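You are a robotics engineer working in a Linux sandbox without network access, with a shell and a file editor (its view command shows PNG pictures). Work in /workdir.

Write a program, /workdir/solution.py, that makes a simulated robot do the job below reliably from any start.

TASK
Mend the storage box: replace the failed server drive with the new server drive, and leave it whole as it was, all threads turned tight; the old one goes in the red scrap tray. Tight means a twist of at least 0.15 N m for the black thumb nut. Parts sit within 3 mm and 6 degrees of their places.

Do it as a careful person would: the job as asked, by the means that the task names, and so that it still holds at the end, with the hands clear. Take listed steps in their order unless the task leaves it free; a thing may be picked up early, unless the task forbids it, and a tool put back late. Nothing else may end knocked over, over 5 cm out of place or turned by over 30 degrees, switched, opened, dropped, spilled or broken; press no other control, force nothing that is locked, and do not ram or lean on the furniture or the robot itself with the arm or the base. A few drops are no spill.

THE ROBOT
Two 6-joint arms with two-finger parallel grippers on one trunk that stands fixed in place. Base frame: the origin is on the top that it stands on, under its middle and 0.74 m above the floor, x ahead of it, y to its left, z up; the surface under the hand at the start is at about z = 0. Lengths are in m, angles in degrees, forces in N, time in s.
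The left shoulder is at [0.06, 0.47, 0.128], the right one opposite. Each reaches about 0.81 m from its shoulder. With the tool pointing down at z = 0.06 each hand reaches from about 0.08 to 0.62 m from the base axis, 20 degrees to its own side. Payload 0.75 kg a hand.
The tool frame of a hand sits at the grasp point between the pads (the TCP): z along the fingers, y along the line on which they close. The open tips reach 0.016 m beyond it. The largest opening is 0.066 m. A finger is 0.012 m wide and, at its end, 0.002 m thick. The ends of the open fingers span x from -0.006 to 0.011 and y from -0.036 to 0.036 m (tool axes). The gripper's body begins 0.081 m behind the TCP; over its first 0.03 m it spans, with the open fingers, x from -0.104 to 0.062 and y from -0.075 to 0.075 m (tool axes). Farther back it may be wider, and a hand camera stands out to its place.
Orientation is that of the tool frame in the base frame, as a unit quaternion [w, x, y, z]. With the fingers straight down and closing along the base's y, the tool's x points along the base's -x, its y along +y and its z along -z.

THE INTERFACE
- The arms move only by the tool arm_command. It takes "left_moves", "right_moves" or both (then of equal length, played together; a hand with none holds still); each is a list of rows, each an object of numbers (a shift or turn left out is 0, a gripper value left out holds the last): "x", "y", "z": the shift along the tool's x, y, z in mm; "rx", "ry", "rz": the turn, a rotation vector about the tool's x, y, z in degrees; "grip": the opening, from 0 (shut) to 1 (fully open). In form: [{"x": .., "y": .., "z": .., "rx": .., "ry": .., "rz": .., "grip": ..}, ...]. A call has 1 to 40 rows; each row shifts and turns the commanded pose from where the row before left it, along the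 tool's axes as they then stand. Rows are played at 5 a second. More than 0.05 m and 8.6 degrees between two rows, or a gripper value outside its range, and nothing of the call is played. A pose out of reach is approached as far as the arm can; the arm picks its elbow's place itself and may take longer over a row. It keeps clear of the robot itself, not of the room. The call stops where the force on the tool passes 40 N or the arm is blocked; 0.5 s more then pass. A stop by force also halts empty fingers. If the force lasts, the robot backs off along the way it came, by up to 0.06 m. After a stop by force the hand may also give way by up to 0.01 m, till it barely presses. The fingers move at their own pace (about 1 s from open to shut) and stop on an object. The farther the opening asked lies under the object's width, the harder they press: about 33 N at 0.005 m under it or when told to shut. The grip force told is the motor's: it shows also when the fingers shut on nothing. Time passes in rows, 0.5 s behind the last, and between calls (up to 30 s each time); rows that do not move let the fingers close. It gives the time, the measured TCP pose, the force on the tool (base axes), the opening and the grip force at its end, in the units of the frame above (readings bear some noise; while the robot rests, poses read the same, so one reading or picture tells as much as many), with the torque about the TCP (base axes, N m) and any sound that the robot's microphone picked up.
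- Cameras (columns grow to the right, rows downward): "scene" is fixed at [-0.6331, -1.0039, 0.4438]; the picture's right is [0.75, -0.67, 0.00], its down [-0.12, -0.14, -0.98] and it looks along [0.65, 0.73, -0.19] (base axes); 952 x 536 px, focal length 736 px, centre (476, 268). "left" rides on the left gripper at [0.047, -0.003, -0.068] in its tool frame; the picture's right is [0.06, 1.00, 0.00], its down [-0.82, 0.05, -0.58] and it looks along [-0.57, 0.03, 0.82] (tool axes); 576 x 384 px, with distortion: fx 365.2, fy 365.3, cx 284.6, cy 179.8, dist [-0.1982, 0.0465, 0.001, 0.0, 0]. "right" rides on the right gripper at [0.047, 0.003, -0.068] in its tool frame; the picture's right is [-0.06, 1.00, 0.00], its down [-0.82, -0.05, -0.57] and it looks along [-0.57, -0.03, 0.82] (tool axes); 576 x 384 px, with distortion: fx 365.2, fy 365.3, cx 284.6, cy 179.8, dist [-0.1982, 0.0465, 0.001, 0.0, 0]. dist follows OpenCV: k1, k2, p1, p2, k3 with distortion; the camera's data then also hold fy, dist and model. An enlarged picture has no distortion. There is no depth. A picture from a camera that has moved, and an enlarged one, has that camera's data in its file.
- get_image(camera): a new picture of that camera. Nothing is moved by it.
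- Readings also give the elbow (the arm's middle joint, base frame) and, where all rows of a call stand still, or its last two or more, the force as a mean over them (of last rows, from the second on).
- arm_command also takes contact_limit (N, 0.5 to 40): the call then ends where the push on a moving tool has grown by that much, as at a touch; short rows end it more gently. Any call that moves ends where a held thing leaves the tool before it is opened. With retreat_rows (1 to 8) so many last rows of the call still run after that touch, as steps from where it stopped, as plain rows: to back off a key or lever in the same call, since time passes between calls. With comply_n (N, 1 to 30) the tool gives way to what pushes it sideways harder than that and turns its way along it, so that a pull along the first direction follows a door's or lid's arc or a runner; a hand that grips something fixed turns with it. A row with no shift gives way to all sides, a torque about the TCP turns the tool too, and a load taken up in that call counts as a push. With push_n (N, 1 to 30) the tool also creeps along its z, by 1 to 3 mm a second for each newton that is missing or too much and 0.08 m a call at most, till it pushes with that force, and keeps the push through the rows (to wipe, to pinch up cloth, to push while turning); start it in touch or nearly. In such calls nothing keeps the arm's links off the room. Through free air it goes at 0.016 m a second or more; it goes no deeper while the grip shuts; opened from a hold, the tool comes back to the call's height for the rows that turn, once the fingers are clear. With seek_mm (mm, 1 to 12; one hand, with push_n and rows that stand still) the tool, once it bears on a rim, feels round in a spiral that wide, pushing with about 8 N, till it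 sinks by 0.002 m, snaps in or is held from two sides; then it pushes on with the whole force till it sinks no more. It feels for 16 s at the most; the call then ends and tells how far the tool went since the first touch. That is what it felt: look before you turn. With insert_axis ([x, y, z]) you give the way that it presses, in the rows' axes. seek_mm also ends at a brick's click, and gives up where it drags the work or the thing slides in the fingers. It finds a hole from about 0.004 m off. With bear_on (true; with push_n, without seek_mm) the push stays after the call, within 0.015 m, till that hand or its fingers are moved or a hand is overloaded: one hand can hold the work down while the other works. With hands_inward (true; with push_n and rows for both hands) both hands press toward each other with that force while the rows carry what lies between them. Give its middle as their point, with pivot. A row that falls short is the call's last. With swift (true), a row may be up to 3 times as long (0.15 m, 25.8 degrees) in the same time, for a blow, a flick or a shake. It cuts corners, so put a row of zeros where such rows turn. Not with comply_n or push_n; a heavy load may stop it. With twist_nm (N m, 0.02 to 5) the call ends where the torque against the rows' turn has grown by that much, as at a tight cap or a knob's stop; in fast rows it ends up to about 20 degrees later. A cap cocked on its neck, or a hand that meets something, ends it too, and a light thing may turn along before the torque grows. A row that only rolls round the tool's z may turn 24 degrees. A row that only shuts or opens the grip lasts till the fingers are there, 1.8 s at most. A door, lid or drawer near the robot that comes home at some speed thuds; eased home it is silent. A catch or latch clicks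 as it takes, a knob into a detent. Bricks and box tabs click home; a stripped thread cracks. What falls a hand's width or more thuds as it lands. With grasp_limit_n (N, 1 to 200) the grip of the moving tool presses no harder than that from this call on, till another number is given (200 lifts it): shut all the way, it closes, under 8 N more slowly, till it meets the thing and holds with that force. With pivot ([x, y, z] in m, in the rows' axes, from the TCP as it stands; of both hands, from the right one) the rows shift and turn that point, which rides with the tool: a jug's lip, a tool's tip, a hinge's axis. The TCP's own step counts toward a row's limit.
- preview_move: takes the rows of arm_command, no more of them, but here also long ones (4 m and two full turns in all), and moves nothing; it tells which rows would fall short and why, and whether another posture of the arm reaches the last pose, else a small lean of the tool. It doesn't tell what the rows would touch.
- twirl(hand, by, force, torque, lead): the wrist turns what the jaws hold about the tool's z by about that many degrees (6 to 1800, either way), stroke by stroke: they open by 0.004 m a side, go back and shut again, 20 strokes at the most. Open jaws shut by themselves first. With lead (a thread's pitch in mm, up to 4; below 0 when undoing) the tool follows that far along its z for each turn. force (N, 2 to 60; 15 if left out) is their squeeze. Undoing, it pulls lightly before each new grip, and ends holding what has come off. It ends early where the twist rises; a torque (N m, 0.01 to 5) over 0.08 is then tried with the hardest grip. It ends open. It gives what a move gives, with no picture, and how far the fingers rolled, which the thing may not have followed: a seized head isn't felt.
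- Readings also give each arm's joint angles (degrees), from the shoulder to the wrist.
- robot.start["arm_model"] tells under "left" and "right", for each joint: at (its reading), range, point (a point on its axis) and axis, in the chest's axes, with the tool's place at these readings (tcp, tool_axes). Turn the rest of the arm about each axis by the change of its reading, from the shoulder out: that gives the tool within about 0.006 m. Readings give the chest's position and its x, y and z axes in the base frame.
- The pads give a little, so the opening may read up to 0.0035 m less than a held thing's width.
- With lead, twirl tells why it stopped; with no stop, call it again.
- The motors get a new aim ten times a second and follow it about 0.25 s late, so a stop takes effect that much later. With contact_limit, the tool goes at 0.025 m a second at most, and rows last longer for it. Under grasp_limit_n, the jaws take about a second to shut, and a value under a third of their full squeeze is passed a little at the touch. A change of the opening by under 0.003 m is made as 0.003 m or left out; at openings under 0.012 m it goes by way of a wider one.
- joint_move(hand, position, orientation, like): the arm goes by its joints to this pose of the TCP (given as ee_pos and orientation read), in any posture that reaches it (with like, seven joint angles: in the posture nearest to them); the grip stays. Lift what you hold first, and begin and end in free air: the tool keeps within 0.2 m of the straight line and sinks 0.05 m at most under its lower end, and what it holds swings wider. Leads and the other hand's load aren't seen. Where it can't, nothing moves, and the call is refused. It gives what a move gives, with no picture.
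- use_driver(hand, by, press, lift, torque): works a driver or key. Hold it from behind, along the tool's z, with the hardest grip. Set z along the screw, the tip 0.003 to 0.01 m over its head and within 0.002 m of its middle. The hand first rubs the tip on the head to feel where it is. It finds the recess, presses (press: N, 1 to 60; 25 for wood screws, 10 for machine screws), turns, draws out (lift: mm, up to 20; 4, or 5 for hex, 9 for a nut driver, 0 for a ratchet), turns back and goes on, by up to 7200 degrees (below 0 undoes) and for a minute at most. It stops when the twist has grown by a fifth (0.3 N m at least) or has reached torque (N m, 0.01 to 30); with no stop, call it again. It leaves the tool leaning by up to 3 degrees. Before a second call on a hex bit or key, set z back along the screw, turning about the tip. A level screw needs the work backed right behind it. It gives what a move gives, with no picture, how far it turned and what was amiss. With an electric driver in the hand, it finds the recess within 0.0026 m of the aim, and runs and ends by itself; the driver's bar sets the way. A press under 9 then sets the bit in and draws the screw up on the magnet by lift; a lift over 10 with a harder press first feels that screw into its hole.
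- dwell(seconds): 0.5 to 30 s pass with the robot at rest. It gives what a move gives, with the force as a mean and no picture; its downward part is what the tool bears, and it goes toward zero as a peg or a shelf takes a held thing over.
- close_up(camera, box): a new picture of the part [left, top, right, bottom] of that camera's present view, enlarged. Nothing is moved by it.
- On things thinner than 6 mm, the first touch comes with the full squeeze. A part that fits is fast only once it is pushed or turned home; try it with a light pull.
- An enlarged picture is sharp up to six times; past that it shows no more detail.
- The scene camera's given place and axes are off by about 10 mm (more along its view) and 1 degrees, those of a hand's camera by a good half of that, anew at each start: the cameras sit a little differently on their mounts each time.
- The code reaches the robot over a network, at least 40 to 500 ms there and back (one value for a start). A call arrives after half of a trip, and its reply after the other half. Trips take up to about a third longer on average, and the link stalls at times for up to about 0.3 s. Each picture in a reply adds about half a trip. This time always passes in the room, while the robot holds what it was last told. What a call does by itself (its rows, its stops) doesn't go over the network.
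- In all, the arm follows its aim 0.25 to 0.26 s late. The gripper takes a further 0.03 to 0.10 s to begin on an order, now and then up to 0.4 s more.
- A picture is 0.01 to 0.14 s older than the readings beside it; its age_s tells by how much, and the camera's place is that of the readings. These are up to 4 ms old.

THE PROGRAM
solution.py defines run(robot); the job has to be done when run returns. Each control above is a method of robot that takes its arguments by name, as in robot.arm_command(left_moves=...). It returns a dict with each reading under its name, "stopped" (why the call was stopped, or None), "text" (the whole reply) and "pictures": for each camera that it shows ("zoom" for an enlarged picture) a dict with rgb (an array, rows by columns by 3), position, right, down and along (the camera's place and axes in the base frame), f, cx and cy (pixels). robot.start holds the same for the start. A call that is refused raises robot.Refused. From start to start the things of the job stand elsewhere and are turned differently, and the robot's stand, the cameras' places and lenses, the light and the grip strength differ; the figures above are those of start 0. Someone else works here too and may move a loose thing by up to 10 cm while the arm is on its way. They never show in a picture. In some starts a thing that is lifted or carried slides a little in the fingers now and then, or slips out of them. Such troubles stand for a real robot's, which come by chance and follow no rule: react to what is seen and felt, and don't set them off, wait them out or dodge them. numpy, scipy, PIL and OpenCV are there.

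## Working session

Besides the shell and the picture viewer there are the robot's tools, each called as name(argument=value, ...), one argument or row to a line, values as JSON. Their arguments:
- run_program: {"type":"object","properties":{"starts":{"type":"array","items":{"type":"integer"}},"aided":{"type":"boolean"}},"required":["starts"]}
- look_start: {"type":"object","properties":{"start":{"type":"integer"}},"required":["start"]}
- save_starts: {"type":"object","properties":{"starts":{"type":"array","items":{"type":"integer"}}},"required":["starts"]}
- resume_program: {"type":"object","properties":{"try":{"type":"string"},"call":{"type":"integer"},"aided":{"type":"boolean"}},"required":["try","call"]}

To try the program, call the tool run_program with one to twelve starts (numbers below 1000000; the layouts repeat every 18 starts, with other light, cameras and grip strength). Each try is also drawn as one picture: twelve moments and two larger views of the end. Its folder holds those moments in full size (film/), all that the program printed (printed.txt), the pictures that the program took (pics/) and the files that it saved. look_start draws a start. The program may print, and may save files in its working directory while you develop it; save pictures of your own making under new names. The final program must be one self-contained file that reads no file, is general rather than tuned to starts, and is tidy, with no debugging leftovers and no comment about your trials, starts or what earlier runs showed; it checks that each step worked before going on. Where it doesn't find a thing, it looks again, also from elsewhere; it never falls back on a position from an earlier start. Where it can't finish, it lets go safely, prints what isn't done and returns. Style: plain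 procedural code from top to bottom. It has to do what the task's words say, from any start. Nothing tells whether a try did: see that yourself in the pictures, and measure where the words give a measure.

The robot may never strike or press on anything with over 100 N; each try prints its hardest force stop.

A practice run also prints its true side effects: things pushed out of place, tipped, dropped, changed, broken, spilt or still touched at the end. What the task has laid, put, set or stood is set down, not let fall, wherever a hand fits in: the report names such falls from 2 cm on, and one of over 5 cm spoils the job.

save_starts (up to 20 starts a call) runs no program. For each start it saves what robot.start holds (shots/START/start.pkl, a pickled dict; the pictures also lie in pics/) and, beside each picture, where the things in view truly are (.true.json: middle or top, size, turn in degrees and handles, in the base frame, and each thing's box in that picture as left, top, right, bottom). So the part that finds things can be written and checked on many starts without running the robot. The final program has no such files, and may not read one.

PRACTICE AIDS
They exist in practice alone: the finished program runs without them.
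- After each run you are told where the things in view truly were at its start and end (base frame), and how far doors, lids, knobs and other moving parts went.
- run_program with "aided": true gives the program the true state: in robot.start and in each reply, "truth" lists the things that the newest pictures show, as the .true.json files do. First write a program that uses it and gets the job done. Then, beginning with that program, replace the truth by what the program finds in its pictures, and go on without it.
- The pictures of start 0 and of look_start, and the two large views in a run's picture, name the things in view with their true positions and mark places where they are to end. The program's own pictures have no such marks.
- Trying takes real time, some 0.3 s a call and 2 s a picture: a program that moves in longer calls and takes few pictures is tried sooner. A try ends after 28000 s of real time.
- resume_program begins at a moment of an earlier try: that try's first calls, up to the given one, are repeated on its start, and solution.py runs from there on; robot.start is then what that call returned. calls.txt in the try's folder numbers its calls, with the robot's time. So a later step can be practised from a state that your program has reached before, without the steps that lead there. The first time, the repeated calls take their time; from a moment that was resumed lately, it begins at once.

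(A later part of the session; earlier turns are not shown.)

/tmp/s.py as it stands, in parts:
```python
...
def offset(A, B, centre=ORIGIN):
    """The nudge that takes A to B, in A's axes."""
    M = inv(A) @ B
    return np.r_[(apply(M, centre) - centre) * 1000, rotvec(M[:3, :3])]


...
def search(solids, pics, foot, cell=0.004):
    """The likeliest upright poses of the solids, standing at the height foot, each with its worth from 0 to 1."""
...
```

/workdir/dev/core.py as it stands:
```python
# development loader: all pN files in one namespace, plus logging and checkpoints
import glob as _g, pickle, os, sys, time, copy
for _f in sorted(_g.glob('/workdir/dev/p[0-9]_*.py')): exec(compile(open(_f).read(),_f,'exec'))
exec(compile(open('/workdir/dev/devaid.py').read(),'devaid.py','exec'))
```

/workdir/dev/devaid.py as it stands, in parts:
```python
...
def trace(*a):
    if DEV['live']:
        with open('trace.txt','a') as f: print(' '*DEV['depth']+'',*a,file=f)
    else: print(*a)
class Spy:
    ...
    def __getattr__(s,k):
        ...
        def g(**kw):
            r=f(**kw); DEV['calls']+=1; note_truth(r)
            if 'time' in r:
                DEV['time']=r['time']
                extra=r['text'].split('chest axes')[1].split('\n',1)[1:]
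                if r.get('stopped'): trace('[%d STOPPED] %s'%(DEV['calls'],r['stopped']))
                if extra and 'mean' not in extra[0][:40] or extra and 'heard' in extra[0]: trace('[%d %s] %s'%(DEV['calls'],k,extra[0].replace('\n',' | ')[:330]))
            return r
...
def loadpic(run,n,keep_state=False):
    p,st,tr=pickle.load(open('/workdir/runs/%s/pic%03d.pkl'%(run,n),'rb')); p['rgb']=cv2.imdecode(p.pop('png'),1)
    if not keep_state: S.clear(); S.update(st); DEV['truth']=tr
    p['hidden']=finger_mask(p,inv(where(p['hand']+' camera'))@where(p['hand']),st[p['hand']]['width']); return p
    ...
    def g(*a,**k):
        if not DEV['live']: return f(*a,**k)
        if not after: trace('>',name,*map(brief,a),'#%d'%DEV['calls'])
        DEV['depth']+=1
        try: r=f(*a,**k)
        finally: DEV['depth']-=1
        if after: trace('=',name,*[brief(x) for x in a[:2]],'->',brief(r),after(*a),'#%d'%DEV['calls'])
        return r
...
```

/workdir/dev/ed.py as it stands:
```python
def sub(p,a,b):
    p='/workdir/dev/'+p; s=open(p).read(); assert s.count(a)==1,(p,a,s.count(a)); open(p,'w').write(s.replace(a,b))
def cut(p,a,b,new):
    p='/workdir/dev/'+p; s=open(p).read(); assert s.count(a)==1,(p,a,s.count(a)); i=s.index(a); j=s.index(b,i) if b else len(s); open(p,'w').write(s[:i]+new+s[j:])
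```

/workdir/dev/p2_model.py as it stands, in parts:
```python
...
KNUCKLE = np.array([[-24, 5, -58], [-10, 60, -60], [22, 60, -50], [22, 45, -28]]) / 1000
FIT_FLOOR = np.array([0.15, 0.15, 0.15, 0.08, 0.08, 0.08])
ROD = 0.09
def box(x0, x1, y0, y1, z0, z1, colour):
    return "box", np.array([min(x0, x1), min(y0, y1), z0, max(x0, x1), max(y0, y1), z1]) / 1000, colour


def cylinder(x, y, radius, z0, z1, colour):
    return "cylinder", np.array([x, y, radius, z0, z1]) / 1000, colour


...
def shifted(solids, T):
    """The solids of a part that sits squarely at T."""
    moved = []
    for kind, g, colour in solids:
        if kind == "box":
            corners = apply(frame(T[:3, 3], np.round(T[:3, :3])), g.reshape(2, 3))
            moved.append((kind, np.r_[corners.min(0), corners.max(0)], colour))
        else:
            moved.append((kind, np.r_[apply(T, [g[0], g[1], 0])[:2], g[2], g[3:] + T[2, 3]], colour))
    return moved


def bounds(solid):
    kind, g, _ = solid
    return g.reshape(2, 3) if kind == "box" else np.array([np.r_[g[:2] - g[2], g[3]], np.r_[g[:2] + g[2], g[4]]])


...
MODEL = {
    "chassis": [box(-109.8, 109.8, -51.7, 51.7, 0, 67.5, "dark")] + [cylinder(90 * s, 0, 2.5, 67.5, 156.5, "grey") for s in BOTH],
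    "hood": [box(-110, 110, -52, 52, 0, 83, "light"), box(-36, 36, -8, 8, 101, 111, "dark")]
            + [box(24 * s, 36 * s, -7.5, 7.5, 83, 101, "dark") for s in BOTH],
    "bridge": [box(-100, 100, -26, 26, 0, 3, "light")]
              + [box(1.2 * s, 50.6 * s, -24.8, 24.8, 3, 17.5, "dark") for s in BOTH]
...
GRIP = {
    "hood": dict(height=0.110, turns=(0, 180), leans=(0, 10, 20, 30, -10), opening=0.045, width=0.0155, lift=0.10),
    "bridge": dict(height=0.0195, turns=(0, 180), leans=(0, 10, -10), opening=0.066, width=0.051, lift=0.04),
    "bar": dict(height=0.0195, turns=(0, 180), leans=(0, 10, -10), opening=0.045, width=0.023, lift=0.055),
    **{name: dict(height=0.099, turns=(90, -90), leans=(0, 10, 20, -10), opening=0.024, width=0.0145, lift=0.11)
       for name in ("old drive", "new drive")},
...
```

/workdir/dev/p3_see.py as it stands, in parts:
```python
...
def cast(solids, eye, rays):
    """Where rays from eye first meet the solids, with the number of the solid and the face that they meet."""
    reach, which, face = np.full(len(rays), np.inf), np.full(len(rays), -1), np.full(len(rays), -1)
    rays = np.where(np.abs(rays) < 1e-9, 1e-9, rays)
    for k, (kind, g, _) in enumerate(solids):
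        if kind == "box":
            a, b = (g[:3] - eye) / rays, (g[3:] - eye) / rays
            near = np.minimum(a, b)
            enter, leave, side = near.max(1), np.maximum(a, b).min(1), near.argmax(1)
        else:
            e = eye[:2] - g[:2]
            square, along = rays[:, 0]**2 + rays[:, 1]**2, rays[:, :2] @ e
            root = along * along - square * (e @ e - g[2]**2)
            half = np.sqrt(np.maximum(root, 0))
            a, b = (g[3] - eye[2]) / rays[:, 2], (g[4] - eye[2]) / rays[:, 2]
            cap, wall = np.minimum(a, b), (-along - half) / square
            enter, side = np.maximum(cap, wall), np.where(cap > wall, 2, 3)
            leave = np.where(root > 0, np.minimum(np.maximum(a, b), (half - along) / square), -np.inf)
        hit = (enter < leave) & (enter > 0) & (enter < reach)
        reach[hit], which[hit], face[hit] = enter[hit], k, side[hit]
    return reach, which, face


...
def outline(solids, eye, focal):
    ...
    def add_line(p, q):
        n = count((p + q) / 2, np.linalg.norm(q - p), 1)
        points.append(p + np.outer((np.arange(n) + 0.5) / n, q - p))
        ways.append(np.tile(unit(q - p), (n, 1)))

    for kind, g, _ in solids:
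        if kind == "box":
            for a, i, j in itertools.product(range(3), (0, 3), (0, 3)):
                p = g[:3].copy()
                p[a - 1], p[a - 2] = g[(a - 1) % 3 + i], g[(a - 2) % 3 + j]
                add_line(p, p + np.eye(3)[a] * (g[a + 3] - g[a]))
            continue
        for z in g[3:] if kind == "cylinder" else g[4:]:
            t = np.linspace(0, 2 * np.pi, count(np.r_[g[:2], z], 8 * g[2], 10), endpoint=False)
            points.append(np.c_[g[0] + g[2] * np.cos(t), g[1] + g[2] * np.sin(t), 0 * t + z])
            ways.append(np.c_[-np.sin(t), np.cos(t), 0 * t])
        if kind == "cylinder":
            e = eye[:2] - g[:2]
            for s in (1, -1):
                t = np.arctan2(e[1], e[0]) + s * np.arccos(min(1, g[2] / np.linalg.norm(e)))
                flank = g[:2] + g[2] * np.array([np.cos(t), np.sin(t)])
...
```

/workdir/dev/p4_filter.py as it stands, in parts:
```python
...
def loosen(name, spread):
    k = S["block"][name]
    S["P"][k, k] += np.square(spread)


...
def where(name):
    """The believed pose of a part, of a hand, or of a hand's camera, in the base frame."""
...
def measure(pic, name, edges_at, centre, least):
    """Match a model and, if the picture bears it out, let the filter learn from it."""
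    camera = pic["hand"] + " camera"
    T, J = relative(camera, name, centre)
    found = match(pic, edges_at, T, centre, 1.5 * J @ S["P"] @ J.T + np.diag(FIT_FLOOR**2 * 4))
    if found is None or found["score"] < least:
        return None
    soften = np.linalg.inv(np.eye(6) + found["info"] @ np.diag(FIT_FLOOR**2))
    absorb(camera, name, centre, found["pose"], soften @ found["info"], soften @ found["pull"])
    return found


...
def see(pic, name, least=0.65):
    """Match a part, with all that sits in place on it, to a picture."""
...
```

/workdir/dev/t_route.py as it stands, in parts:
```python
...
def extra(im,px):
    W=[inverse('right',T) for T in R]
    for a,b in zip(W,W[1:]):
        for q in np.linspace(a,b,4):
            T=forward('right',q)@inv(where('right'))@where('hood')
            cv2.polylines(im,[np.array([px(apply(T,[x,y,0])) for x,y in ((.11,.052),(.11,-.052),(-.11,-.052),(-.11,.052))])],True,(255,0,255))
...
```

```bash
cd /workdir/dev; python3 - <<'E'
from ed import *
sub('p2_model.py','''def cylinder(x, y, radius''','''def lump(*sizes):
    """A box with rounded edges: it hides things, but its outline is too vague to measure by."""
    return ("lump",) + box(*sizes)[1:]


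def cylinder(x, y, radius''')
sub('p2_model.py','''        if kind == "box":
            corners''','''        if len(g) == 6:
            corners''')
sub('p2_model.py','''    kind, g, _ = solid
    return g.reshape(2, 3) if kind == "box" else''','''    g = solid[1]
    return g.reshape(2, 3) if len(g) == 6 else''')
sub('p2_model.py','''box(-36, 36, -8, 8, 101, 111, "dark")]
            + [box(24 * s''','''lump(-36, 36, -8, 8, 101, 112, "dark")]
            + [lump(24 * s''')
sub('p3_see.py','''    for k, (kind, g, _) in enumerate(solids):
        if kind == "box":''','''    for k, (_, g, _) in enumerate(solids):
        if len(g) == 6:''')
sub('p3_see.py','''                add_line(p, p + np.eye(3)[a] * (g[a + 3] - g[a]))
            continue
        for z in g[3:] if kind == "cylinder" else g[4:]:''','''                add_line(p, p + np.eye(3)[a] * (g[a + 3] - g[a]))
        for z in {"cylinder": g[3:], "disc": g[4:]}.get(kind, ()):''')
sub('p4_filter.py','''    soften = np.linalg.inv(np.eye(6) + found["info"] @ np.diag(FIT_FLOOR**2))''','''    depth = np.r_[DEPTH_FLOOR * 1000 * (centre - inv(T)[:3, 3]), 0, 0, 0]
    soften = np.linalg.inv(np.eye(6) + found["info"] @ (np.diag(FIT_FLOOR**2) + np.outer(depth, depth)))''')
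sub('p2_model.py','''FIT_FLOOR = np.array([0.15, 0.15, 0.15, 0.08, 0.08, 0.08])''','''FIT_FLOOR = np.array([0.15, 0.15, 0.15, 0.08, 0.08, 0.08])  # no match is trusted further than this
DEPTH_FLOOR = 0.005  # nor, along the line of sight, further than this share of the distance''')
sub('devaid.py',"""if extra and 'mean' not in extra[0][:40] or extra and 'heard' in extra[0]:""","""if extra and 'mean' not in extra[0][:40] and 'head pan' not in extra[0][:40] or extra and 'heard' in extra[0]:""")
E
cat > t_hb.py <<'E'
import sys,glob,re; sys.path.insert(0,'/workdir/dev')
from core import *
import core
name=sys.argv[1]; M=MODEL[name]
V={'bridge':[(),(1,2),(3,4),(1,2,5,6),(0,)],'bar':[()],'new drive':[(),(2,),(1,2)],'hood':[()],'left nut':[(),(1,)]}[name]
core.trace=lambda *a:None
res={v:[] for v in V}
for run in sys.argv[2:]:
    L=open('/workdir/runs/%s/trace.txt'%run).read().split('\n')
    for i,l in enumerate(L):
        if 'close_on' in l and name in l and any('reach_for' in x for x in L[i-22:i]):
            a=[int(m.group(1)) for x in L[i-12:i] for m in [re.search(r'pic (\d+) . '+name,x)] if m]
            if not a: continue
            a=a[-1]
            for v in V:
                MODEL[name]=[('lump',)+s[1:] if k in v else s for k,s in enumerate(M) if not(k in v and s[0]!='box')]
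                r=[]
                try:
                  for n in (a-2,a-1,a,a+1):
                    pic=loadpic(run,n); loosen(name,[2,2,2,.3,.3,1]); T=where(name); f=see(pic,name,0.3)
                    r.append(np.r_[offset(T,where(name),np.array([0,0,GRIP[name]['height']])),f['score']])
                  res[v].append(r)
                except Exception as e: pass
np.set_printoptions(precision=2)
for v in V:
    r=np.array(res[v]); print(v,len(r),'score',r[:,:,6].mean(0)); print('  mean',r[:,:,:6].mean(0).ravel()); print('  rms',np.sqrt((r[:,:,:6]**2).mean(0)).ravel())
E
R="036_start6 036_start8 036_start3 036_start7 036_start10 033_start0 033_start4"; for n in bridge bar "new drive"; do echo $n; python3 t_hb.py "$n" $R 2>&1 | cut -c1-230; done
```

```text
bridge
() 14 score [0.9  0.85 0.85 0.85]
  mean [-0.12  0.16  0.14 -0.    0.04 -0.06 -0.03 -0.04  0.16  0.01  0.05 -0.02 -0.09 -0.03  0.04  0.02 -0.02 -0.01 -0.04  0.07  0.04  0.   -0.02  0.04]
  rms [0.33 0.46 0.22 0.05 0.1  0.1  0.16 0.15 0.29 0.05 0.09 0.05 0.21 0.15 0.21 0.05 0.08 0.06 0.23 0.58 0.12 0.09 0.05 0.08]
(1, 2) 14 score [0.98 0.97 0.94 0.96]
  mean [-0.34  0.16 -0.6  -0.   -0.22 -0.05 -0.11 -0.05 -1.   -0.   -0.36 -0.01  0.03 -0.04 -1.19 -0.01 -0.42  0.01  0.26  0.06 -1.41 -0.01 -0.58  0.05]
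  rms [0.5  0.45 0.68 0.03 0.23 0.11 0.17 0.15 1.02 0.04 0.38 0.04 0.22 0.16 1.25 0.05 0.44 0.05 0.32 0.6  1.44 0.07 0.6  0.09]
(3, 4) 14 score [0.92 0.91 0.92 0.92]
  mean [-0.01  0.17  0.21 -0.    0.09 -0.06 -0.   -0.1   0.27  0.02  0.1   0.02  0.13 -0.02  0.03  0.01  0.05 -0.01  0.2   0.07 -0.   -0.    0.06  0.04]
  rms [0.33 0.47 0.31 0.05 0.11 0.1  0.27 0.45 0.51 0.09 0.15 0.29 0.28 0.15 0.25 0.05 0.1  0.07 0.3  0.59 0.11 0.06 0.08 0.08]
(1, 2, 5, 6) 14 score [0.94 0.91 0.89 0.9 ]
  mean [-0.31  0.16 -0.67 -0.   -0.2  -0.05 -0.07 -0.05 -1.07 -0.   -0.33 -0.02  0.07 -0.05 -1.27 -0.   -0.39 -0.    0.28  0.06 -1.46 -0.   -0.53  0.05]
  rms [0.48 0.45 0.76 0.02 0.21 0.11 0.15 0.16 1.09 0.03 0.34 0.05 0.24 0.16 1.31 0.04 0.41 0.05 0.34 0.6  1.48 0.08 0.54 0.09]
(0,) 14 score [0.88 0.82 0.83 0.83]
  mean [-0.13  0.17  0.14 -0.    0.04 -0.06 -0.06 -0.06  0.2   0.01  0.05 -0.01 -0.11 -0.03  0.05  0.03 -0.06 -0.01 -0.05  0.06  0.04  0.01 -0.07  0.04]
  rms [0.34 0.46 0.22 0.03 0.08 0.1  0.18 0.22 0.33 0.04 0.09 0.08 0.22 0.15 0.21 0.05 0.1  0.06 0.23 0.58 0.12 0.09 0.08 0.08]
bar
() 14 score [1. 1. 1. 1.]
  mean [-0.66 -0.04  0.41 -0.    0.03 -0.1  -0.34 -0.17  0.09  0.    0.01 -0.01 -0.13 -0.03 -0.03  0.   -0.02 -0.    0.17 -0.1  -0.12  0.01  0.02  0.  ]
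  rms [0.91 0.47 0.6  0.01 0.05 0.14 0.57 0.27 0.33 0.01 0.04 0.04 0.39 0.17 0.14 0.01 0.04 0.04 0.55 0.49 0.2  0.02 0.08 0.05]
new drive
() 7 score [0.97 0.95 0.94 0.92]
  mean [ 1.15  0.82  0.59 -0.03 -0.01  0.24  0.22 -0.04  0.41  0.07  0.02  0.03 -0.   -0.09  0.23  0.1   0.02  0.02  0.02 -0.01  0.19  0.11  0.04 -0.04]
  rms [1.44 1.02 0.7  0.08 0.09 0.42 0.31 0.39 0.5  0.11 0.04 0.11 0.16 0.5  0.3  0.27 0.09 0.06 0.55 0.13 0.22 0.19 0.13 0.09]
(2,) 7 score [0.98 0.97 0.93 0.95]
  mean [ 1.1   0.57 -0.01 -0.01  0.    0.14  0.21 -0.17 -0.23 -0.02  0.01 -0.03  0.07  0.02 -0.13 -0.2   0.01  0.27  0.1   0.72 -0.67 -0.27  0.11 -0.01]
  rms [1.41 0.96 0.49 0.02 0.08 0.39 0.29 0.38 0.4  0.03 0.02 0.13 0.18 0.69 0.26 0.25 0.04 0.49 0.55 0.82 0.71 0.36 0.25 0.13]
(1, 2) 7 score [0.98 0.96 0.94 0.93]
  mean [ 1.09  0.61 -0.03 -0.   -0.    0.09  0.19 -0.1  -0.3  -0.01 -0.   -0.04 -0.01  0.2  -0.31 -0.13 -0.01  0.01  0.04  0.38 -0.51 -0.17  0.03 -0.03]
  rms [1.4  0.97 0.47 0.02 0.08 0.37 0.28 0.33 0.44 0.02 0.01 0.14 0.15 0.57 0.36 0.2  0.02 0.05 0.55 0.53 0.57 0.26 0.13 0.11]
```

```bash
cd /workdir/runs; sed -n '/STEP 9/,/TROUBLE/p' 036_start9/trace.txt | grep -v "head pan" | cut -c1-150 | grep -v " pic " | tail -62; grep -n "^418\|^417\|^419" 036_start9/calls.txt | cut -c1-300
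```

```text
   = travel left (133 -47 175 y-0 t5) -> None [ 5.4 -0.2 -9.4] F[ 0.5 -2.1  0.2] w65.9 #361
  = choose_grasp old drive (88 -48 -1 y150 t0) -> left (0 0 99 y-90 t0) (189 195 3 y-90 t0)  #362
  > pick left old drive (0 0 99 y-90 t0) #362
   > reach_for left old drive (0 0 99 y-90 t0) #362
     = line left (139 -47 206 y1 t5) -> None [ 1.2 -1.2 -2.8] F[ 1.  -7.3  3.4] w65.9 #363
     = line left (88 -48 148 y60 t0) -> None [-1.   0.6  0.4] F[-0.6 -0.4 -1. ] w23.9 #365
    = travel left (88 -48 148 y60 t0) -> None [-1.   0.6  0.4] F[-0.6 -0.4 -1. ] w23.9 #365
    = line left (89 -48 120 y60 t0) -> None [-1.7  0.3  2.1] F[ 0.2 -2.3  0.6] w23.9 #367
    = settle left . -> 0.9809 [-0.9 -0.7  2.  -0.3 -0.3 -0.1] #368
    = line left (89 -48 98 y60 t0) -> None [-1.   0.2  1.8] F[ 0.1 -0.5 -1.3] w23.9 #370
    = settle left . -> 0.647 [ 0.   0.3 -0.6 -0.4 -0.4  0. ] #373
   = close_on left old drive -> None F[ 0.3 -2.5 -0.3] w14.6 #375
   = line left (89 -47 113 y60 t0) -> None [ 0.  -1.1 -1.6] F[ 1.3 -6.9  0. ] w14.6 #376
   = line left (89 -47 138 y60 t0) -> None [-0.1 -0.1 -1.7] F[-0.4  2.2 -4.3] w14.6 #377
   = check_hold old drive . -> None off seat [   7.  -124.1   22.3   -0.2   -0.5 -102.8] #378
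  = line left (89 -47 228 y60 t0) -> None [-1.1  1.7  5.3] F[-1.3  6.3 -3.9] w14.6 #379
  = line left (188 194 152 y-180 t1) -> None [-0.3  1.7 -2.1] F[ 0.3  1.1 -3. ] w14.6 #381
 = travel left (188 194 152 y-180 t1) -> None [-0.3  1.7 -2.1] F[ 0.3  1.1 -3. ] w14.6 #381
 > set_down left old drive (189 195 3 y-90 t0) #382
   = line left (188 195 142 y180 t1) -> None [-0.1  0.2 -1.5] F[ 0.7 -1.4 -2.9] w14.6 #383
  = travel left (188 195 142 y180 t1) -> None [-0.1  0.2 -1.5] F[ 0.7 -1.4 -2.9] w14.6 #383
  = check_hold old drive . -> None off seat [-256.   -96.4   24.4    1.6    0.6   17.1] #384
  = line left (188 195 112 y180 t2) -> None [-0.9 -1.5 -1.4] F[ 0.2 -1.7 -2.8] w14.6 #385
  = settle left . -> 0.9083 [-0.9 -1.5 -1.4  0.1  0.1  0. ] #385
   [386 STOPPED] stopped in row 5 (left hand): the force on the tool changed by as much as was asked; the commanded pose now lies on the row's line, a
  = line left (188 195 102 y180 t2) -> stopped in row 5 (left hand): the force on the tool changed by as much as was asked; the commanded pose now lie
  > let_go left old drive #386
   = line left (188 194 152 y-180 t2) -> None [ 1.  -0.1  1.3] F[-1.8 -0.3 -0.2] w24.5 #388
 TRUTH step chassis[-2 -1 -1] hood[-4 -2  0] bridge[-5 -1  1] bar[-6  0  0] tray[-4  0 -1] old drive[0 0 0] new drive[-3  1  0] left nut[-1  0  0] rig
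 CHECKPOINT call 390
 ==== STEP 10 fitting the new drive #390 t830
 > fetch new drive . #390
  = choose_grasp new drive (155 -294 4 y-90 t0) -> right (0 0 99 y-90 t0) (209 -78 16 y-107 t0)  #390
  > locate new drive right #390
   = travel left (260 460 320 y177 t0) -> None [ 0.9  2.1 -1.8] F[1.1 1.  1.2] w65.9 #391
   = travel right (175 -333 179 y-60 t5) -> None [ 1.8 -0.7 -0.6] F[ 0.4 -0.4 -0.9] w66.1 #392
  = choose_grasp new drive (154 -294 3 y-90 t1) -> right (0 0 99 y-90 t0) (209 -77 16 y-107 t0)  #393
  > pick right new drive (0 0 99 y-90 t0) #393
   > reach_for right new drive (0 0 99 y-90 t0) #393
    = travel right (155 -295 152 y180 t1) -> None [ 0.6 -1.3 -1.9] F[1.4 0.6 0.3] w23.8 #394
    = line right (156 -296 124 y180 t0) -> None [-0.6  1.2  0.2] F[0.8 1.7 0.9] w23.8 #396
    = settle right . -> 0.6959 [-0.4 -0.7  0.2  0.2  0.3 -0. ] #397
    = line right (156 -296 102 y180 t0) -> None [-0.3 -0.9  0.8] F[ 0.8 -0.6 -1.1] w23.8 #399
    = settle right . -> 0.8522 [-0.3 -0.9  0.8 -0.1 -0.1  0. ] #399
   = close_on right new drive -> None F[ 1.2  0.1 -0.1] w14.6 #401
   = line right (155 -297 118 y180 t0) -> None [-0.5 -0.4  0.5] F[-0.8 -0.9 -1.1] w14.6 #402
   = line right (155 -297 143 y180 t0) -> None [-1.6 -1.3 -1.2] F[-1.1 -2.9 -3.2] w14.6 #403
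   = check_hold new drive . -> None off seat [226.3  10.3  25.8  -0.5   0.9  17. ] #404
  = line right (154 -298 270 y180 t1) -> None [-0.6 -0.3 -0.7] F[-1.8 -1.2 -3.8] w14.6 #405
  = line right (209 -77 226 y163 t1) -> None [ 1.4  2.3 -4.1] F[ 1.7  4.4 -0.4] w14.6 #407
 = travel right (209 -77 226 y163 t1) -> None [ 1.4  2.3 -4.1] F[ 1.7  4.4 -0.4] w14.6 #407
 > watch right new drive #407
  = travel left (126 84 232 y120 t40) -> None [ 0.1  1.2 -8.5] F[ 1.2 -1.4 -0.3] w65.9 #408
 = line right (209 -77 226 y163 t1) -> None [ 0.3  0.5 -2. ] F[ 1.   1.  -2.6] w14.6 #409
 = check_hold new drive . -> None off seat [  0.6   1.4 108.5   0.4  -0.7  -0.1] #411
 = settle right . -> 0.8512 [ 0.3  0.9 -1.  -0.6 -0.1  0.1] #412
 = line right (210 -77 180 y163 t0) -> None [-0.   0.9  0.6] F[ 2.   4.4 -0.9] w14.6 #413
 = check_hold new drive . -> None off seat [-1.5 -1.4 65.5 -0.5  0.3 -0.1] #415
 = settle right . -> 0.4444 [ 0.7 -0.5  0.8  0.1  0.1 -0. ] #417
  [418 STOPPED] stopped in row 8 (right hand): the force on the tool changed by as much as was asked; the commanded pose now lies on the row's line, a
 = line right (210 -77 117 y163 t0) -> stopped in row 8 (right hand): the force on the tool changed by as much as was asked; the commanded pose now li
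 TROUBLE row 1 steps farther than a row can; nothing moved
417:417 883.1 s arm_command
418:418 885.5 s arm_command
419:419 885.7 s get_image
```

```bash
cd /workdir/runs; for r in 9 10; do grep "TRUTH\|TROUBLE" 036_start$r/trace.txt | sed 's/ tray.*//' | cut -c1-120 | tail -9;  sed -n '/fingers have come off/,/slipped/p' 036_start$r/trace.txt | grep -v "head pan" | cut -c1-150 | grep "chassis\|line\|STOP" | head -14; done; sed -n '/STEP 14/,/start_nut left nut #52/p' 036_start3/trace.txt | cut -c1-170 | head -24
```

```text
 TRUTH step chassis[-2  0  0] hood[-4 -3  0] bridge[-5 -1  1] bar[-3  0  0]
 TRUTH step chassis[-2  0  0] hood[-4 -2  0] bridge[-3 -1  0] bar[-3  0  0]
 TRUTH step chassis[-1  0  0] hood[-2  1 -1]
 TROUBLE the fingers have come off the left nut
 TRUTH trouble chassis[-2 -1  0] hood[-1  0 -1] bridge[-3 -1  0]
 TROUBLE the left nut has slipped out of the fingers
 TRUTH trouble chassis[-13 -38   0] at [0.227, -0.019, 0.079] hood[-13 -38  -1] at [0.227, -0.019, 0.125]
 TROUBLE the left nut can't be found
 TRUTH trouble chassis[-13 -38   0] at [0.227, -0.019, 0.079] hood[-13 -38  -1] at [0.227, -0.019, 0.125] bridge[-13 -38
 TRUTH trouble chassis[-2 -1  0] hood[-1  0 -1] bridge[-3 -1  0] tray[-5  0 -1] old drive[0 1 0] left nut[-2 -1  1] right nut[-2 -2  0]
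   = line left (238 26 226 y-157 t0) -> None [ 1.7 -1.2 -0.8] F[ 1.3 -4.9  3.1] w30.4 #723
    pic 156 l chassis 0.86 n235 [-0.3 -0.7  0.3 -0.2 -0.5  0.2] 
     pic 157 l chassis 0.87 n244 [ 0.3 -0.6 -0.8  0.  -0.1 -0. ] 
     = line left (241 30 193 y73 t0) -> None [ 0.3 -2.  -1.5] F[ 3.  -7.6  2.1] w39.4 #730
     pic 158 l chassis 0.86 n281 [ 0.4  0.1 -0.3  0.1  0.   0. ] 
     = line left (240 30 171 y73 t0) -> None [-0.4 -0.9  2.9] F[ 1.4 -4.3  1.1] w39.4 #733
    = line left (240 30 186 y73 t0) -> None [ -4.    1.7 -13.7] F[ -2.2   2.9 -14.4] w22.9 #738
    = line left (240 30 191 y73 t0) -> None [ -4.4   0.4 -13.1] F[ -3.7   2.5 -17.3] w22.9 #739
     pic 160 l chassis 0.34 n60 [-0.3 -1.8  0.5  0.1  0.1 -0.3] REJECTED
   = line left (236 30 228 y73 t2) -> None [ -3.3  -2.  -12.6] F[ -5.1   7.  -23.2] w22.7 #741
    [743 STOPPED] stopped in row 1 (left hand): the held thing left the tool; the commanded pose is now the measured one
 TRUTH step chassis[ 3  3 -1] hood[ 3  3 -1]
 TROUBLE the fingers have come off the left nut
 TRUTH trouble chassis[2 3 0] hood[ 2  3 -1]
 TROUBLE the left nut has slipped out of the fingers
 TRUTH trouble chassis[ -2 -37  -1] at [0.188, 0.015, 0.079] hood[  0 -36  -1] at [0.187, 0.014, 0.125]
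 TROUBLE the left nut can't be found
 TRUTH trouble chassis[ -2 -37  -1] at [0.188, 0.015, 0.079] hood[  0 -36  -1] at [0.187, 0.014, 0.125] bridge[ -1 -37  
 TROUBLE the left nut can't be found
 TRUTH trouble chassis[ -2 -37  -1] at [0.188, 0.015, 0.079] hood[  0 -36  -1] at [0.187, 0.014, 0.125] bridge[ -1 -37  
 TRUTH trouble chassis[2 3 0] hood[ 2  3 -1] tray[ 2  2 -1] old drive[3 2 0] left nut[3 3 1] right nut[ 189 -253 -150] at [0.182, 0.064, 0.158]
   = line left (183 67 226 y-161 t0) -> None [-0.2  0.9 -2.9] F[-0.5  2.7 -3. ] w29.8 #711
    pic 135 l chassis 0.93 n296 [ 1.   0.4  0.3  0.5 -0.4 -0. ] 
     pic 136 l chassis 0.92 n264 [ 0.6 -0.1 -0.2 -0.4 -0.2  0.1] 
     = line left (184 68 192 y92 t0) -> None [ 0.7 -0.1 -0.7] F[ 1.3 -3.   1. ] w39.8 #718
     pic 137 l chassis 0.90 n278 [ 0.4 -0.3 -0.  -0.1 -0.   0. ] 
     = line left (184 68 170 y92 t0) -> None [-0.3  0.9  1. ] F[-0.6  1.1 -1.4] w39.8 #720
    = line left (185 68 185 y91 t0) -> None [ -2.6   2.1 -11.4] F[ -1.6   3.5 -16. ] w22.4 #725
    = line left (185 68 190 y91 t0) -> None [-3.  -0.6 -4.3] F[-0.2 -3.1 -8.4] w22.4 #726
     pic 139 l chassis 0.31 n60 [-3.1 -1.8 -0.4 -0.1  0.4  0.2] REJECTED
   = line left (182 67 228 y91 t1) -> None [ -1.6  -1.8 -12.9] F[ -1.3   2.2 -19.8] w22.0 #728
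   [729 STOPPED] stopped in row 10 (left hand): the held thing left the tool; the commanded pose is now the measured one
 ==== STEP 14 tightening the left nut #509 t1073
 > start_nut left nut #509
  > fetch left nut . #509
   = choose_grasp left nut (271 190 0 y0 t0) -> left (0 0 20 y180 t0) (105 293 152 y-82 t0)  #509
   > locate left nut left #509
     = line right (229 -2 306 y-59 t40) -> None [-0.2 -0.7 -1.4] F[-1.3 -1.6 -2.8] w66.0 #510
    = travel right (260 -460 320 y-177 t0) -> None [-2.2  0.3 -2.1] F[-1.2  0.3 -0.9] w66.0 #511
     = line left (271 207 173 y80 t15) -> None [-0.1  0.2 -0.2] F[-1.5  0.7 -1.7] w65.6 #513
    = travel left (271 207 173 y80 t15) -> None [-0.1  0.2 -0.2] F[-1.5  0.7 -1.7] w65.6 #513
    pic 134 l left nut 0.84 n37 [ 0.3 -0.9  0.  -0.  -0.   0. ] 
   = choose_grasp left nut (271 189 0 y0 t0) -> left (0 0 20 y180 t0) (105 293 152 y-82 t0)  #514
   > pick left left nut (0 0 20 y180 t0) #514
    > reach_for left left nut (0 0 20 y180 t0) #514
      = line left (271 189 70 y-180 t0) -> None [-0.7 -0.4  1.5] F[ 0.2  0.6 -0.5] w39.4 #516
     = travel left (271 189 70 y-180 t0) -> None [-0.7 -0.4  1.5] F[ 0.2  0.6 -0.5] w39.4 #516
     pic 135 l left nut 0.91 n66 [ 0.3  1.1  0.8 -0.  -0.1 -0. ] 
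     = line left (271 190 42 y-180 t0) -> None [-1.5  0.4 -0.9] F[-2.4  1.9 -1.1] w39.4 #518
     = settle left . -> 0.4354 [ 0.1 -0.1 -0.9  0.1 -0.1 -0.2] #519
     pic 136 l left nut 0.00 n0 [-0. -0.  0.  0.  0.  0.] REJECTED
 TROUBLE the left nut isn't where it was
 TRUTH trouble chassis[4 5 1] hood[5 4 0] tray[ 4  4 -2] old drive[ 4  4 -1] left nut[-52 -24   0] at [0.323, 0.214, 0.008] right nut[5 5 0]
 > free_hands #521
   = line left (271 190 146 y180 t0) -> None [-0.3  1.3 -0.8] F[-0.7  2.1 -1.9] w39.4 #523
  = travel left (260 460 320 y177 t0) -> None [-0.8  1.8 -0.6] F[ 3.  -0.3  3.7] w65.6 #524
```

```bash
cd /workdir/runs; grep -A3 "418 STOPPED" 036_start9/trace.txt | grep -v "head pan" | cut -c1-420; for r in 033_start0 033_start1 033_start4 033_start5 036_start3 036_start6 036_start7 036_start8 036_start9 036_start10; do echo $r; sed -n '/STEP 10/,/STEP 11/p' $r/trace.txt | grep -E "^ *push|STOPPED" | cut -c1-110; done; grep -h "nut down" -B2 03[36]*/trace.txt | grep "line\|nut down" | sed 's/.*-> //' | cut -c1-100 | paste - - | head -30
```

```text
  [418 STOPPED] stopped in row 8 (right hand): the force on the tool changed by as much as was asked; the commanded pose now lies on the row's line, as far along as the tool got
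 = line right (210 -77 117 y163 t0) -> stopped in row 8 (right hand): the force on the tool changed by as much as was asked; the commanded pose now lies on the row's line, as far along as the tool got [-0.8 -0.3 44.2] F[-1.7 -2.9 -2.7] w14.6 #418
 TROUBLE row 1 steps farther than a row can; nothing moved
033_start0
 push 12 [ 0.8  0.4 -0.2  0.  -0.1 -0.1] [0.7, 2.0, 8.5]  snap
033_start1
 push 12 [-1.  -0.1  1.  -0.   0.4 -0.1] [0.6, -0.6, 8.5] 
 push 18 [-0.3 -0.4  0.9 -0.   0.4 -0.1] [0.3, -0.3, 13.9] 
 push 24 [-0.  -0.6  0.8 -0.1  0.3 -0.1] [-1.1, -0.2, 21.6] 
 push 30 [-0.3 -0.  -0.1 -0.1  0.3 -0.1] [1.9, 0.1, 24.4]  snap
033_start4
 push 12 [-0.6  0.5  1.   0.1  0.2  0. ] [-0.1, -1.9, 9.9] 
 push 18 [-0.1  1.  -0.   0.2  0.1  0.1] [0.4, -0.5, 13.9]  snap
033_start5
 push 12 [ 0.3 -0.3  0.8  0.2  0.2 -0.2] [-0.1, 0.4, 9.8] 
 push 18 [-0.2  0.4 -0.1  0.1  0.3 -0.2] [-0.3, 2.7, 13.5]  snap
036_start3
 push 12 [-0.3  1.1  0.9  0.2 -0.2 -0. ] [0.7, 0.6, 10.9] 
 push 18 [-0.4  1.1  0.8  0.2 -0.1 -0.1] [-0.8, 0.7, 16.6] 
 push 24 [-0.3  1.1  0.5  0.2 -0.1 -0.3] [-0.4, -0.3, 23.1] 
 push 30 [ 0.2  0.3 -0.5  0.1 -0.1 -0.3] [-0.8, -1.7, 24.9]  snap
036_start6
 push 12 [ 0.6  1.4  0.9  0.1  0.  -0. ] [0.4, 1.9, 10.5] 
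 push 18 [ 0.3  1.3 -0.2  0.2  0.1 -0. ] [0.3, 1.1, 13.0]  snap
036_start7
 push 12 [-0.8  1.4 -0.4  0.2  0.2 -0.2] [0.9, 3.3, 8.5]  snap
036_start8
 push 12 [-0.3  0.8  0.7  0.   0.2 -0.1] [0.5, 0.1, 8.9] 
 push 18 [-0.3  0.2 -0.4 -0.1  0.1 -0. ] [-0.2, -0.7, 12.8]  snap
036_start9
  [418 STOPPED] stopped in row 8 (right hand): the force on the tool changed by as much as was asked; the comm
 push 12 [ 0.5  0.1 -0.3  0.  -0.2 -0.2] [0.4, -2.1, 9.9]  snap
036_start10
 push 12 [-1.   0.4  0.9  0.1  0.3 -0.2] [1.6, 4.1, 10.1] 
 push 18 [-0.8  0.2  0.8  0.1  0.3 -0.1] [2.0, 1.9, 14.7] 
 push 24 [-0.5  0.3  0.7  0.1  0.2  0.1] [-0.3, -2.0, 18.4] 
 push 30 [-1.2  0.3 -0.2  0.1  0.4 -0. ] [2.3, 5.1, 24.6]  snap
None [ 0.1 -0.2  1.4] F[-0.2  0.  -1.1] w22.3 #553	  nut down [ -0.    0.9   4.3   1.   -0.9 147.4] [1.8, -3.8, 0.9]
None [ 0.6 -0.5 -0. ] F[ 0.   1.7 -0.5] w21.5 #660	  nut down [   0.     0.2    4.5    0.2   -0.4 -151.1] [-1.7, -0.1, 0.5]
None [0.5 0.1 0.2] F[-0.9 -1.7  1. ] w22.7 #607	  nut down [  -0.2    1.5    4.    -0.3    0.1 -143.5] [1.7, -6.1, 4.0]
  nut down [  0.8  -0.3   4.2  -0.3  -0.6 -63.6] [-0.6, -1.3, -1.0]	None [-1.3 -2.6 -0.6] F[-2.1 -3.9 -2.3] w21.2 #731
  nut down [  1.3  -0.9   2.5   0.3  -0.1 -63.6] [1.0, 2.9, 1.9]	None [ 0.   0.8 -2.6] F[ 4.5 -7.4  2.6] w21.2 #579
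  nut down [  -0.3   -0.8    3.5   -0.2   -0.4 -120.2] [1.5, -3.4, 0.4]	None [-0.9  0.7  0.6] F[1.5 4.4 0.8] w22.0 #690
  nut down [-0.3 -0.8  3.8  0.1 -0.9 18.6] [1.8, 3.9, 3.3]	None [-0.7  0.5 -1.3] F[-0.6  2.3 -3. ] w21.9 #556
  nut down [ -1.2  -0.2   3.3   1.3   0.2 154.1] [0.6, -1.5, 1.7]	None [0.1 0.7 0.9] F[ 0.4 -0.1 -2. ] w21.3 #663
  nut down [ -0.9   0.2   6.8  -8.7 -15.4 -55.2] [0.8, 1.7, 1.9]	None [-0.4 -0.2  0.9] F[-0.1  0.9  1. ] w21.2 #548
  nut down [ -0.   -0.8   4.6   0.4  -0.4 165.4] [0.1, 0.7, 0.2]	None [ 0.4 -0.8  1.1] F[1.4 0.  0. ] w22.1 #549
  nut down [ 0.5  0.5  4.2  0.8  0.2 66.1] [1.8, -3.0, 0.1]	None [ 0.8 -0.5 -0.2] F[-0.8  0.6 -1.4] w21.4 #800
  nut down [  1.    0.7   4.4  -0.3  -1.1 155.1] [-0.1, -1.7, -2.9]	None [-0.8 -0.5 -0. ] F[ 0.8 -3.2 -0.2] w21.4 #536
  nut down [ -0.2  -0.8   4.6   0.5  -0.6 114.3] [-0.6, -2.3, 2.5]	None [-0.8  1.5  0.8] F[-0.2  2.6  1.7] w22.4 #735
  nut down [ -0.8   1.4   4.2   0.    0.  -97. ] [0.7, 1.7, -2.2]	None [-0.9  0.2 -2.1] F[ 1.  -0.5 -5.8] w22.9 #613
  nut down [  -0.2   -1.3    3.9   -1.2   -0.9 -171.1] [-1.1, 3.8, -2.0]	
```

```bash
cd /workdir/runs; for r in 033_start0 033_start1 033_start4 033_start5 036_start3 036_start6 036_start7 036_start8 036_start9 036_start10; do echo -n "$r "; sed -n '/STEP 9/,/STEP 10/p' $r/trace.txt | grep -v "head pan" | grep -A5 -m1 "close_on" | grep -E "= line|heard" | sed 's/.*-> None//; s/.*heard/heard/' | cut -c1-60 | tr '\n' '|'; echo; done; for r in 033_start0 033_start1 033_start4 033_start5 036_start3 036_start6 036_start7 036_start8 036_start9 036_start10; do echo -n "$r feels: "; awk '/==== STEP/{if(n)printf "s%s:%d ",s,n; s=$3;n=0} /feel_about/{n++} END{if(n)printf "s%s:%d ",s,n; print ""}' $r/trace.txt; done
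```

```text
033_start0 heard: pop| [ 0.6  0.3 -3.4] F[ 0.4  1.  -1.9] w14.5 #357| [ 0.7 -1.1 -3. ] F[-0.2 -4.1 -0.4] w14.5 #358|
033_start1 heard: pop| [-0.4 -2.  -4.6] F[2.5 4.5 0.1] w14.4 #376| [-0.   0.8  0.7] F[2.  5.4 0.8] w14.4 #377|
033_start4 heard: pop| [-0.5  0.3 -2.9] F[ 1.8 -0.8 -2.6] w14.4 #386| [-0.2 -0.1 -1.1] F[ 3.2 -6.2  1.1] w14.4 #387|
033_start5 heard: pop| [ 0.1  1.1 -4.8] F[ 1.2  2.6 -2.2] w14.4 #344| [ 0.  -0.3 -1.3] F[ 0.5  1.  -2.4] w14.4 #345|
036_start3 heard: pop| [ 0.2  0.1 -1.6] F[ 0.5  0.  -2.8] w14.6 #329| [ 0.1  0.2 -1. ] F[ 0.9 -1.6 -1.1] w14.6 #330|
036_start6 heard: pop| [ 0.   0.3 -3.1] F[ 1.7 -3.6 -2.5] w14.6 #351| [ 0.2 -0.7 -1. ] F[ 1.5 -8.9  0.6] w14.6 #352|
036_start7 heard: pop| [-0.   4.3 -6.1] F[-0.8  4.1 -4.3] w14.4 #350| [-1.5 -1.5  0.2] F[ 0.   0.2 -2. ] w14.4 #351|
036_start8 heard: pop| [-0.1 -0.4 -4.3] F[ 2.2  2.5 -1.4] w14.6 #345| [-1.3 -1.5 -1.9] F[-1.5 -1.6 -4.3] w14.6 #346|
036_start9  [-0.6  0.1 -2.8] F[ 0.1  0.7 -2.4] w14.6 #345| [-1.1  0.6 -0. ] F[0.8 3.2 0.3] w14.6 #346|
036_start10 heard: pop| [-0.9  1.7 -5.5] F[-1.3  0.4 -4.7] w14.5 #352| [ 0.2 -1.5 -3.8] F[ 1.4 -8.   0.8] w14.5 #353|
033_start0 feels: s11:1 s12:1 s13:1 
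033_start1 feels: s11:1 s12:1 s13:1 s15:1 
033_start4 feels: s11:1 s12:1 s13:1 
033_start5 feels: s11:1 s12:1 s13:1 
036_start3 feels: s11:2 s12:1 s13:1 
036_start6 feels: s11:2 s12:1 s13:4 s13:6 s13:6 s13:2 
036_start7 feels: s11:1 s12:1 s13:1 
036_start8 feels: s11:1 s12:1 
036_start9 feels: s11:1 s12:1 s13:1 
036_start10 feels: s11:1 s12:1 s13:1 
```

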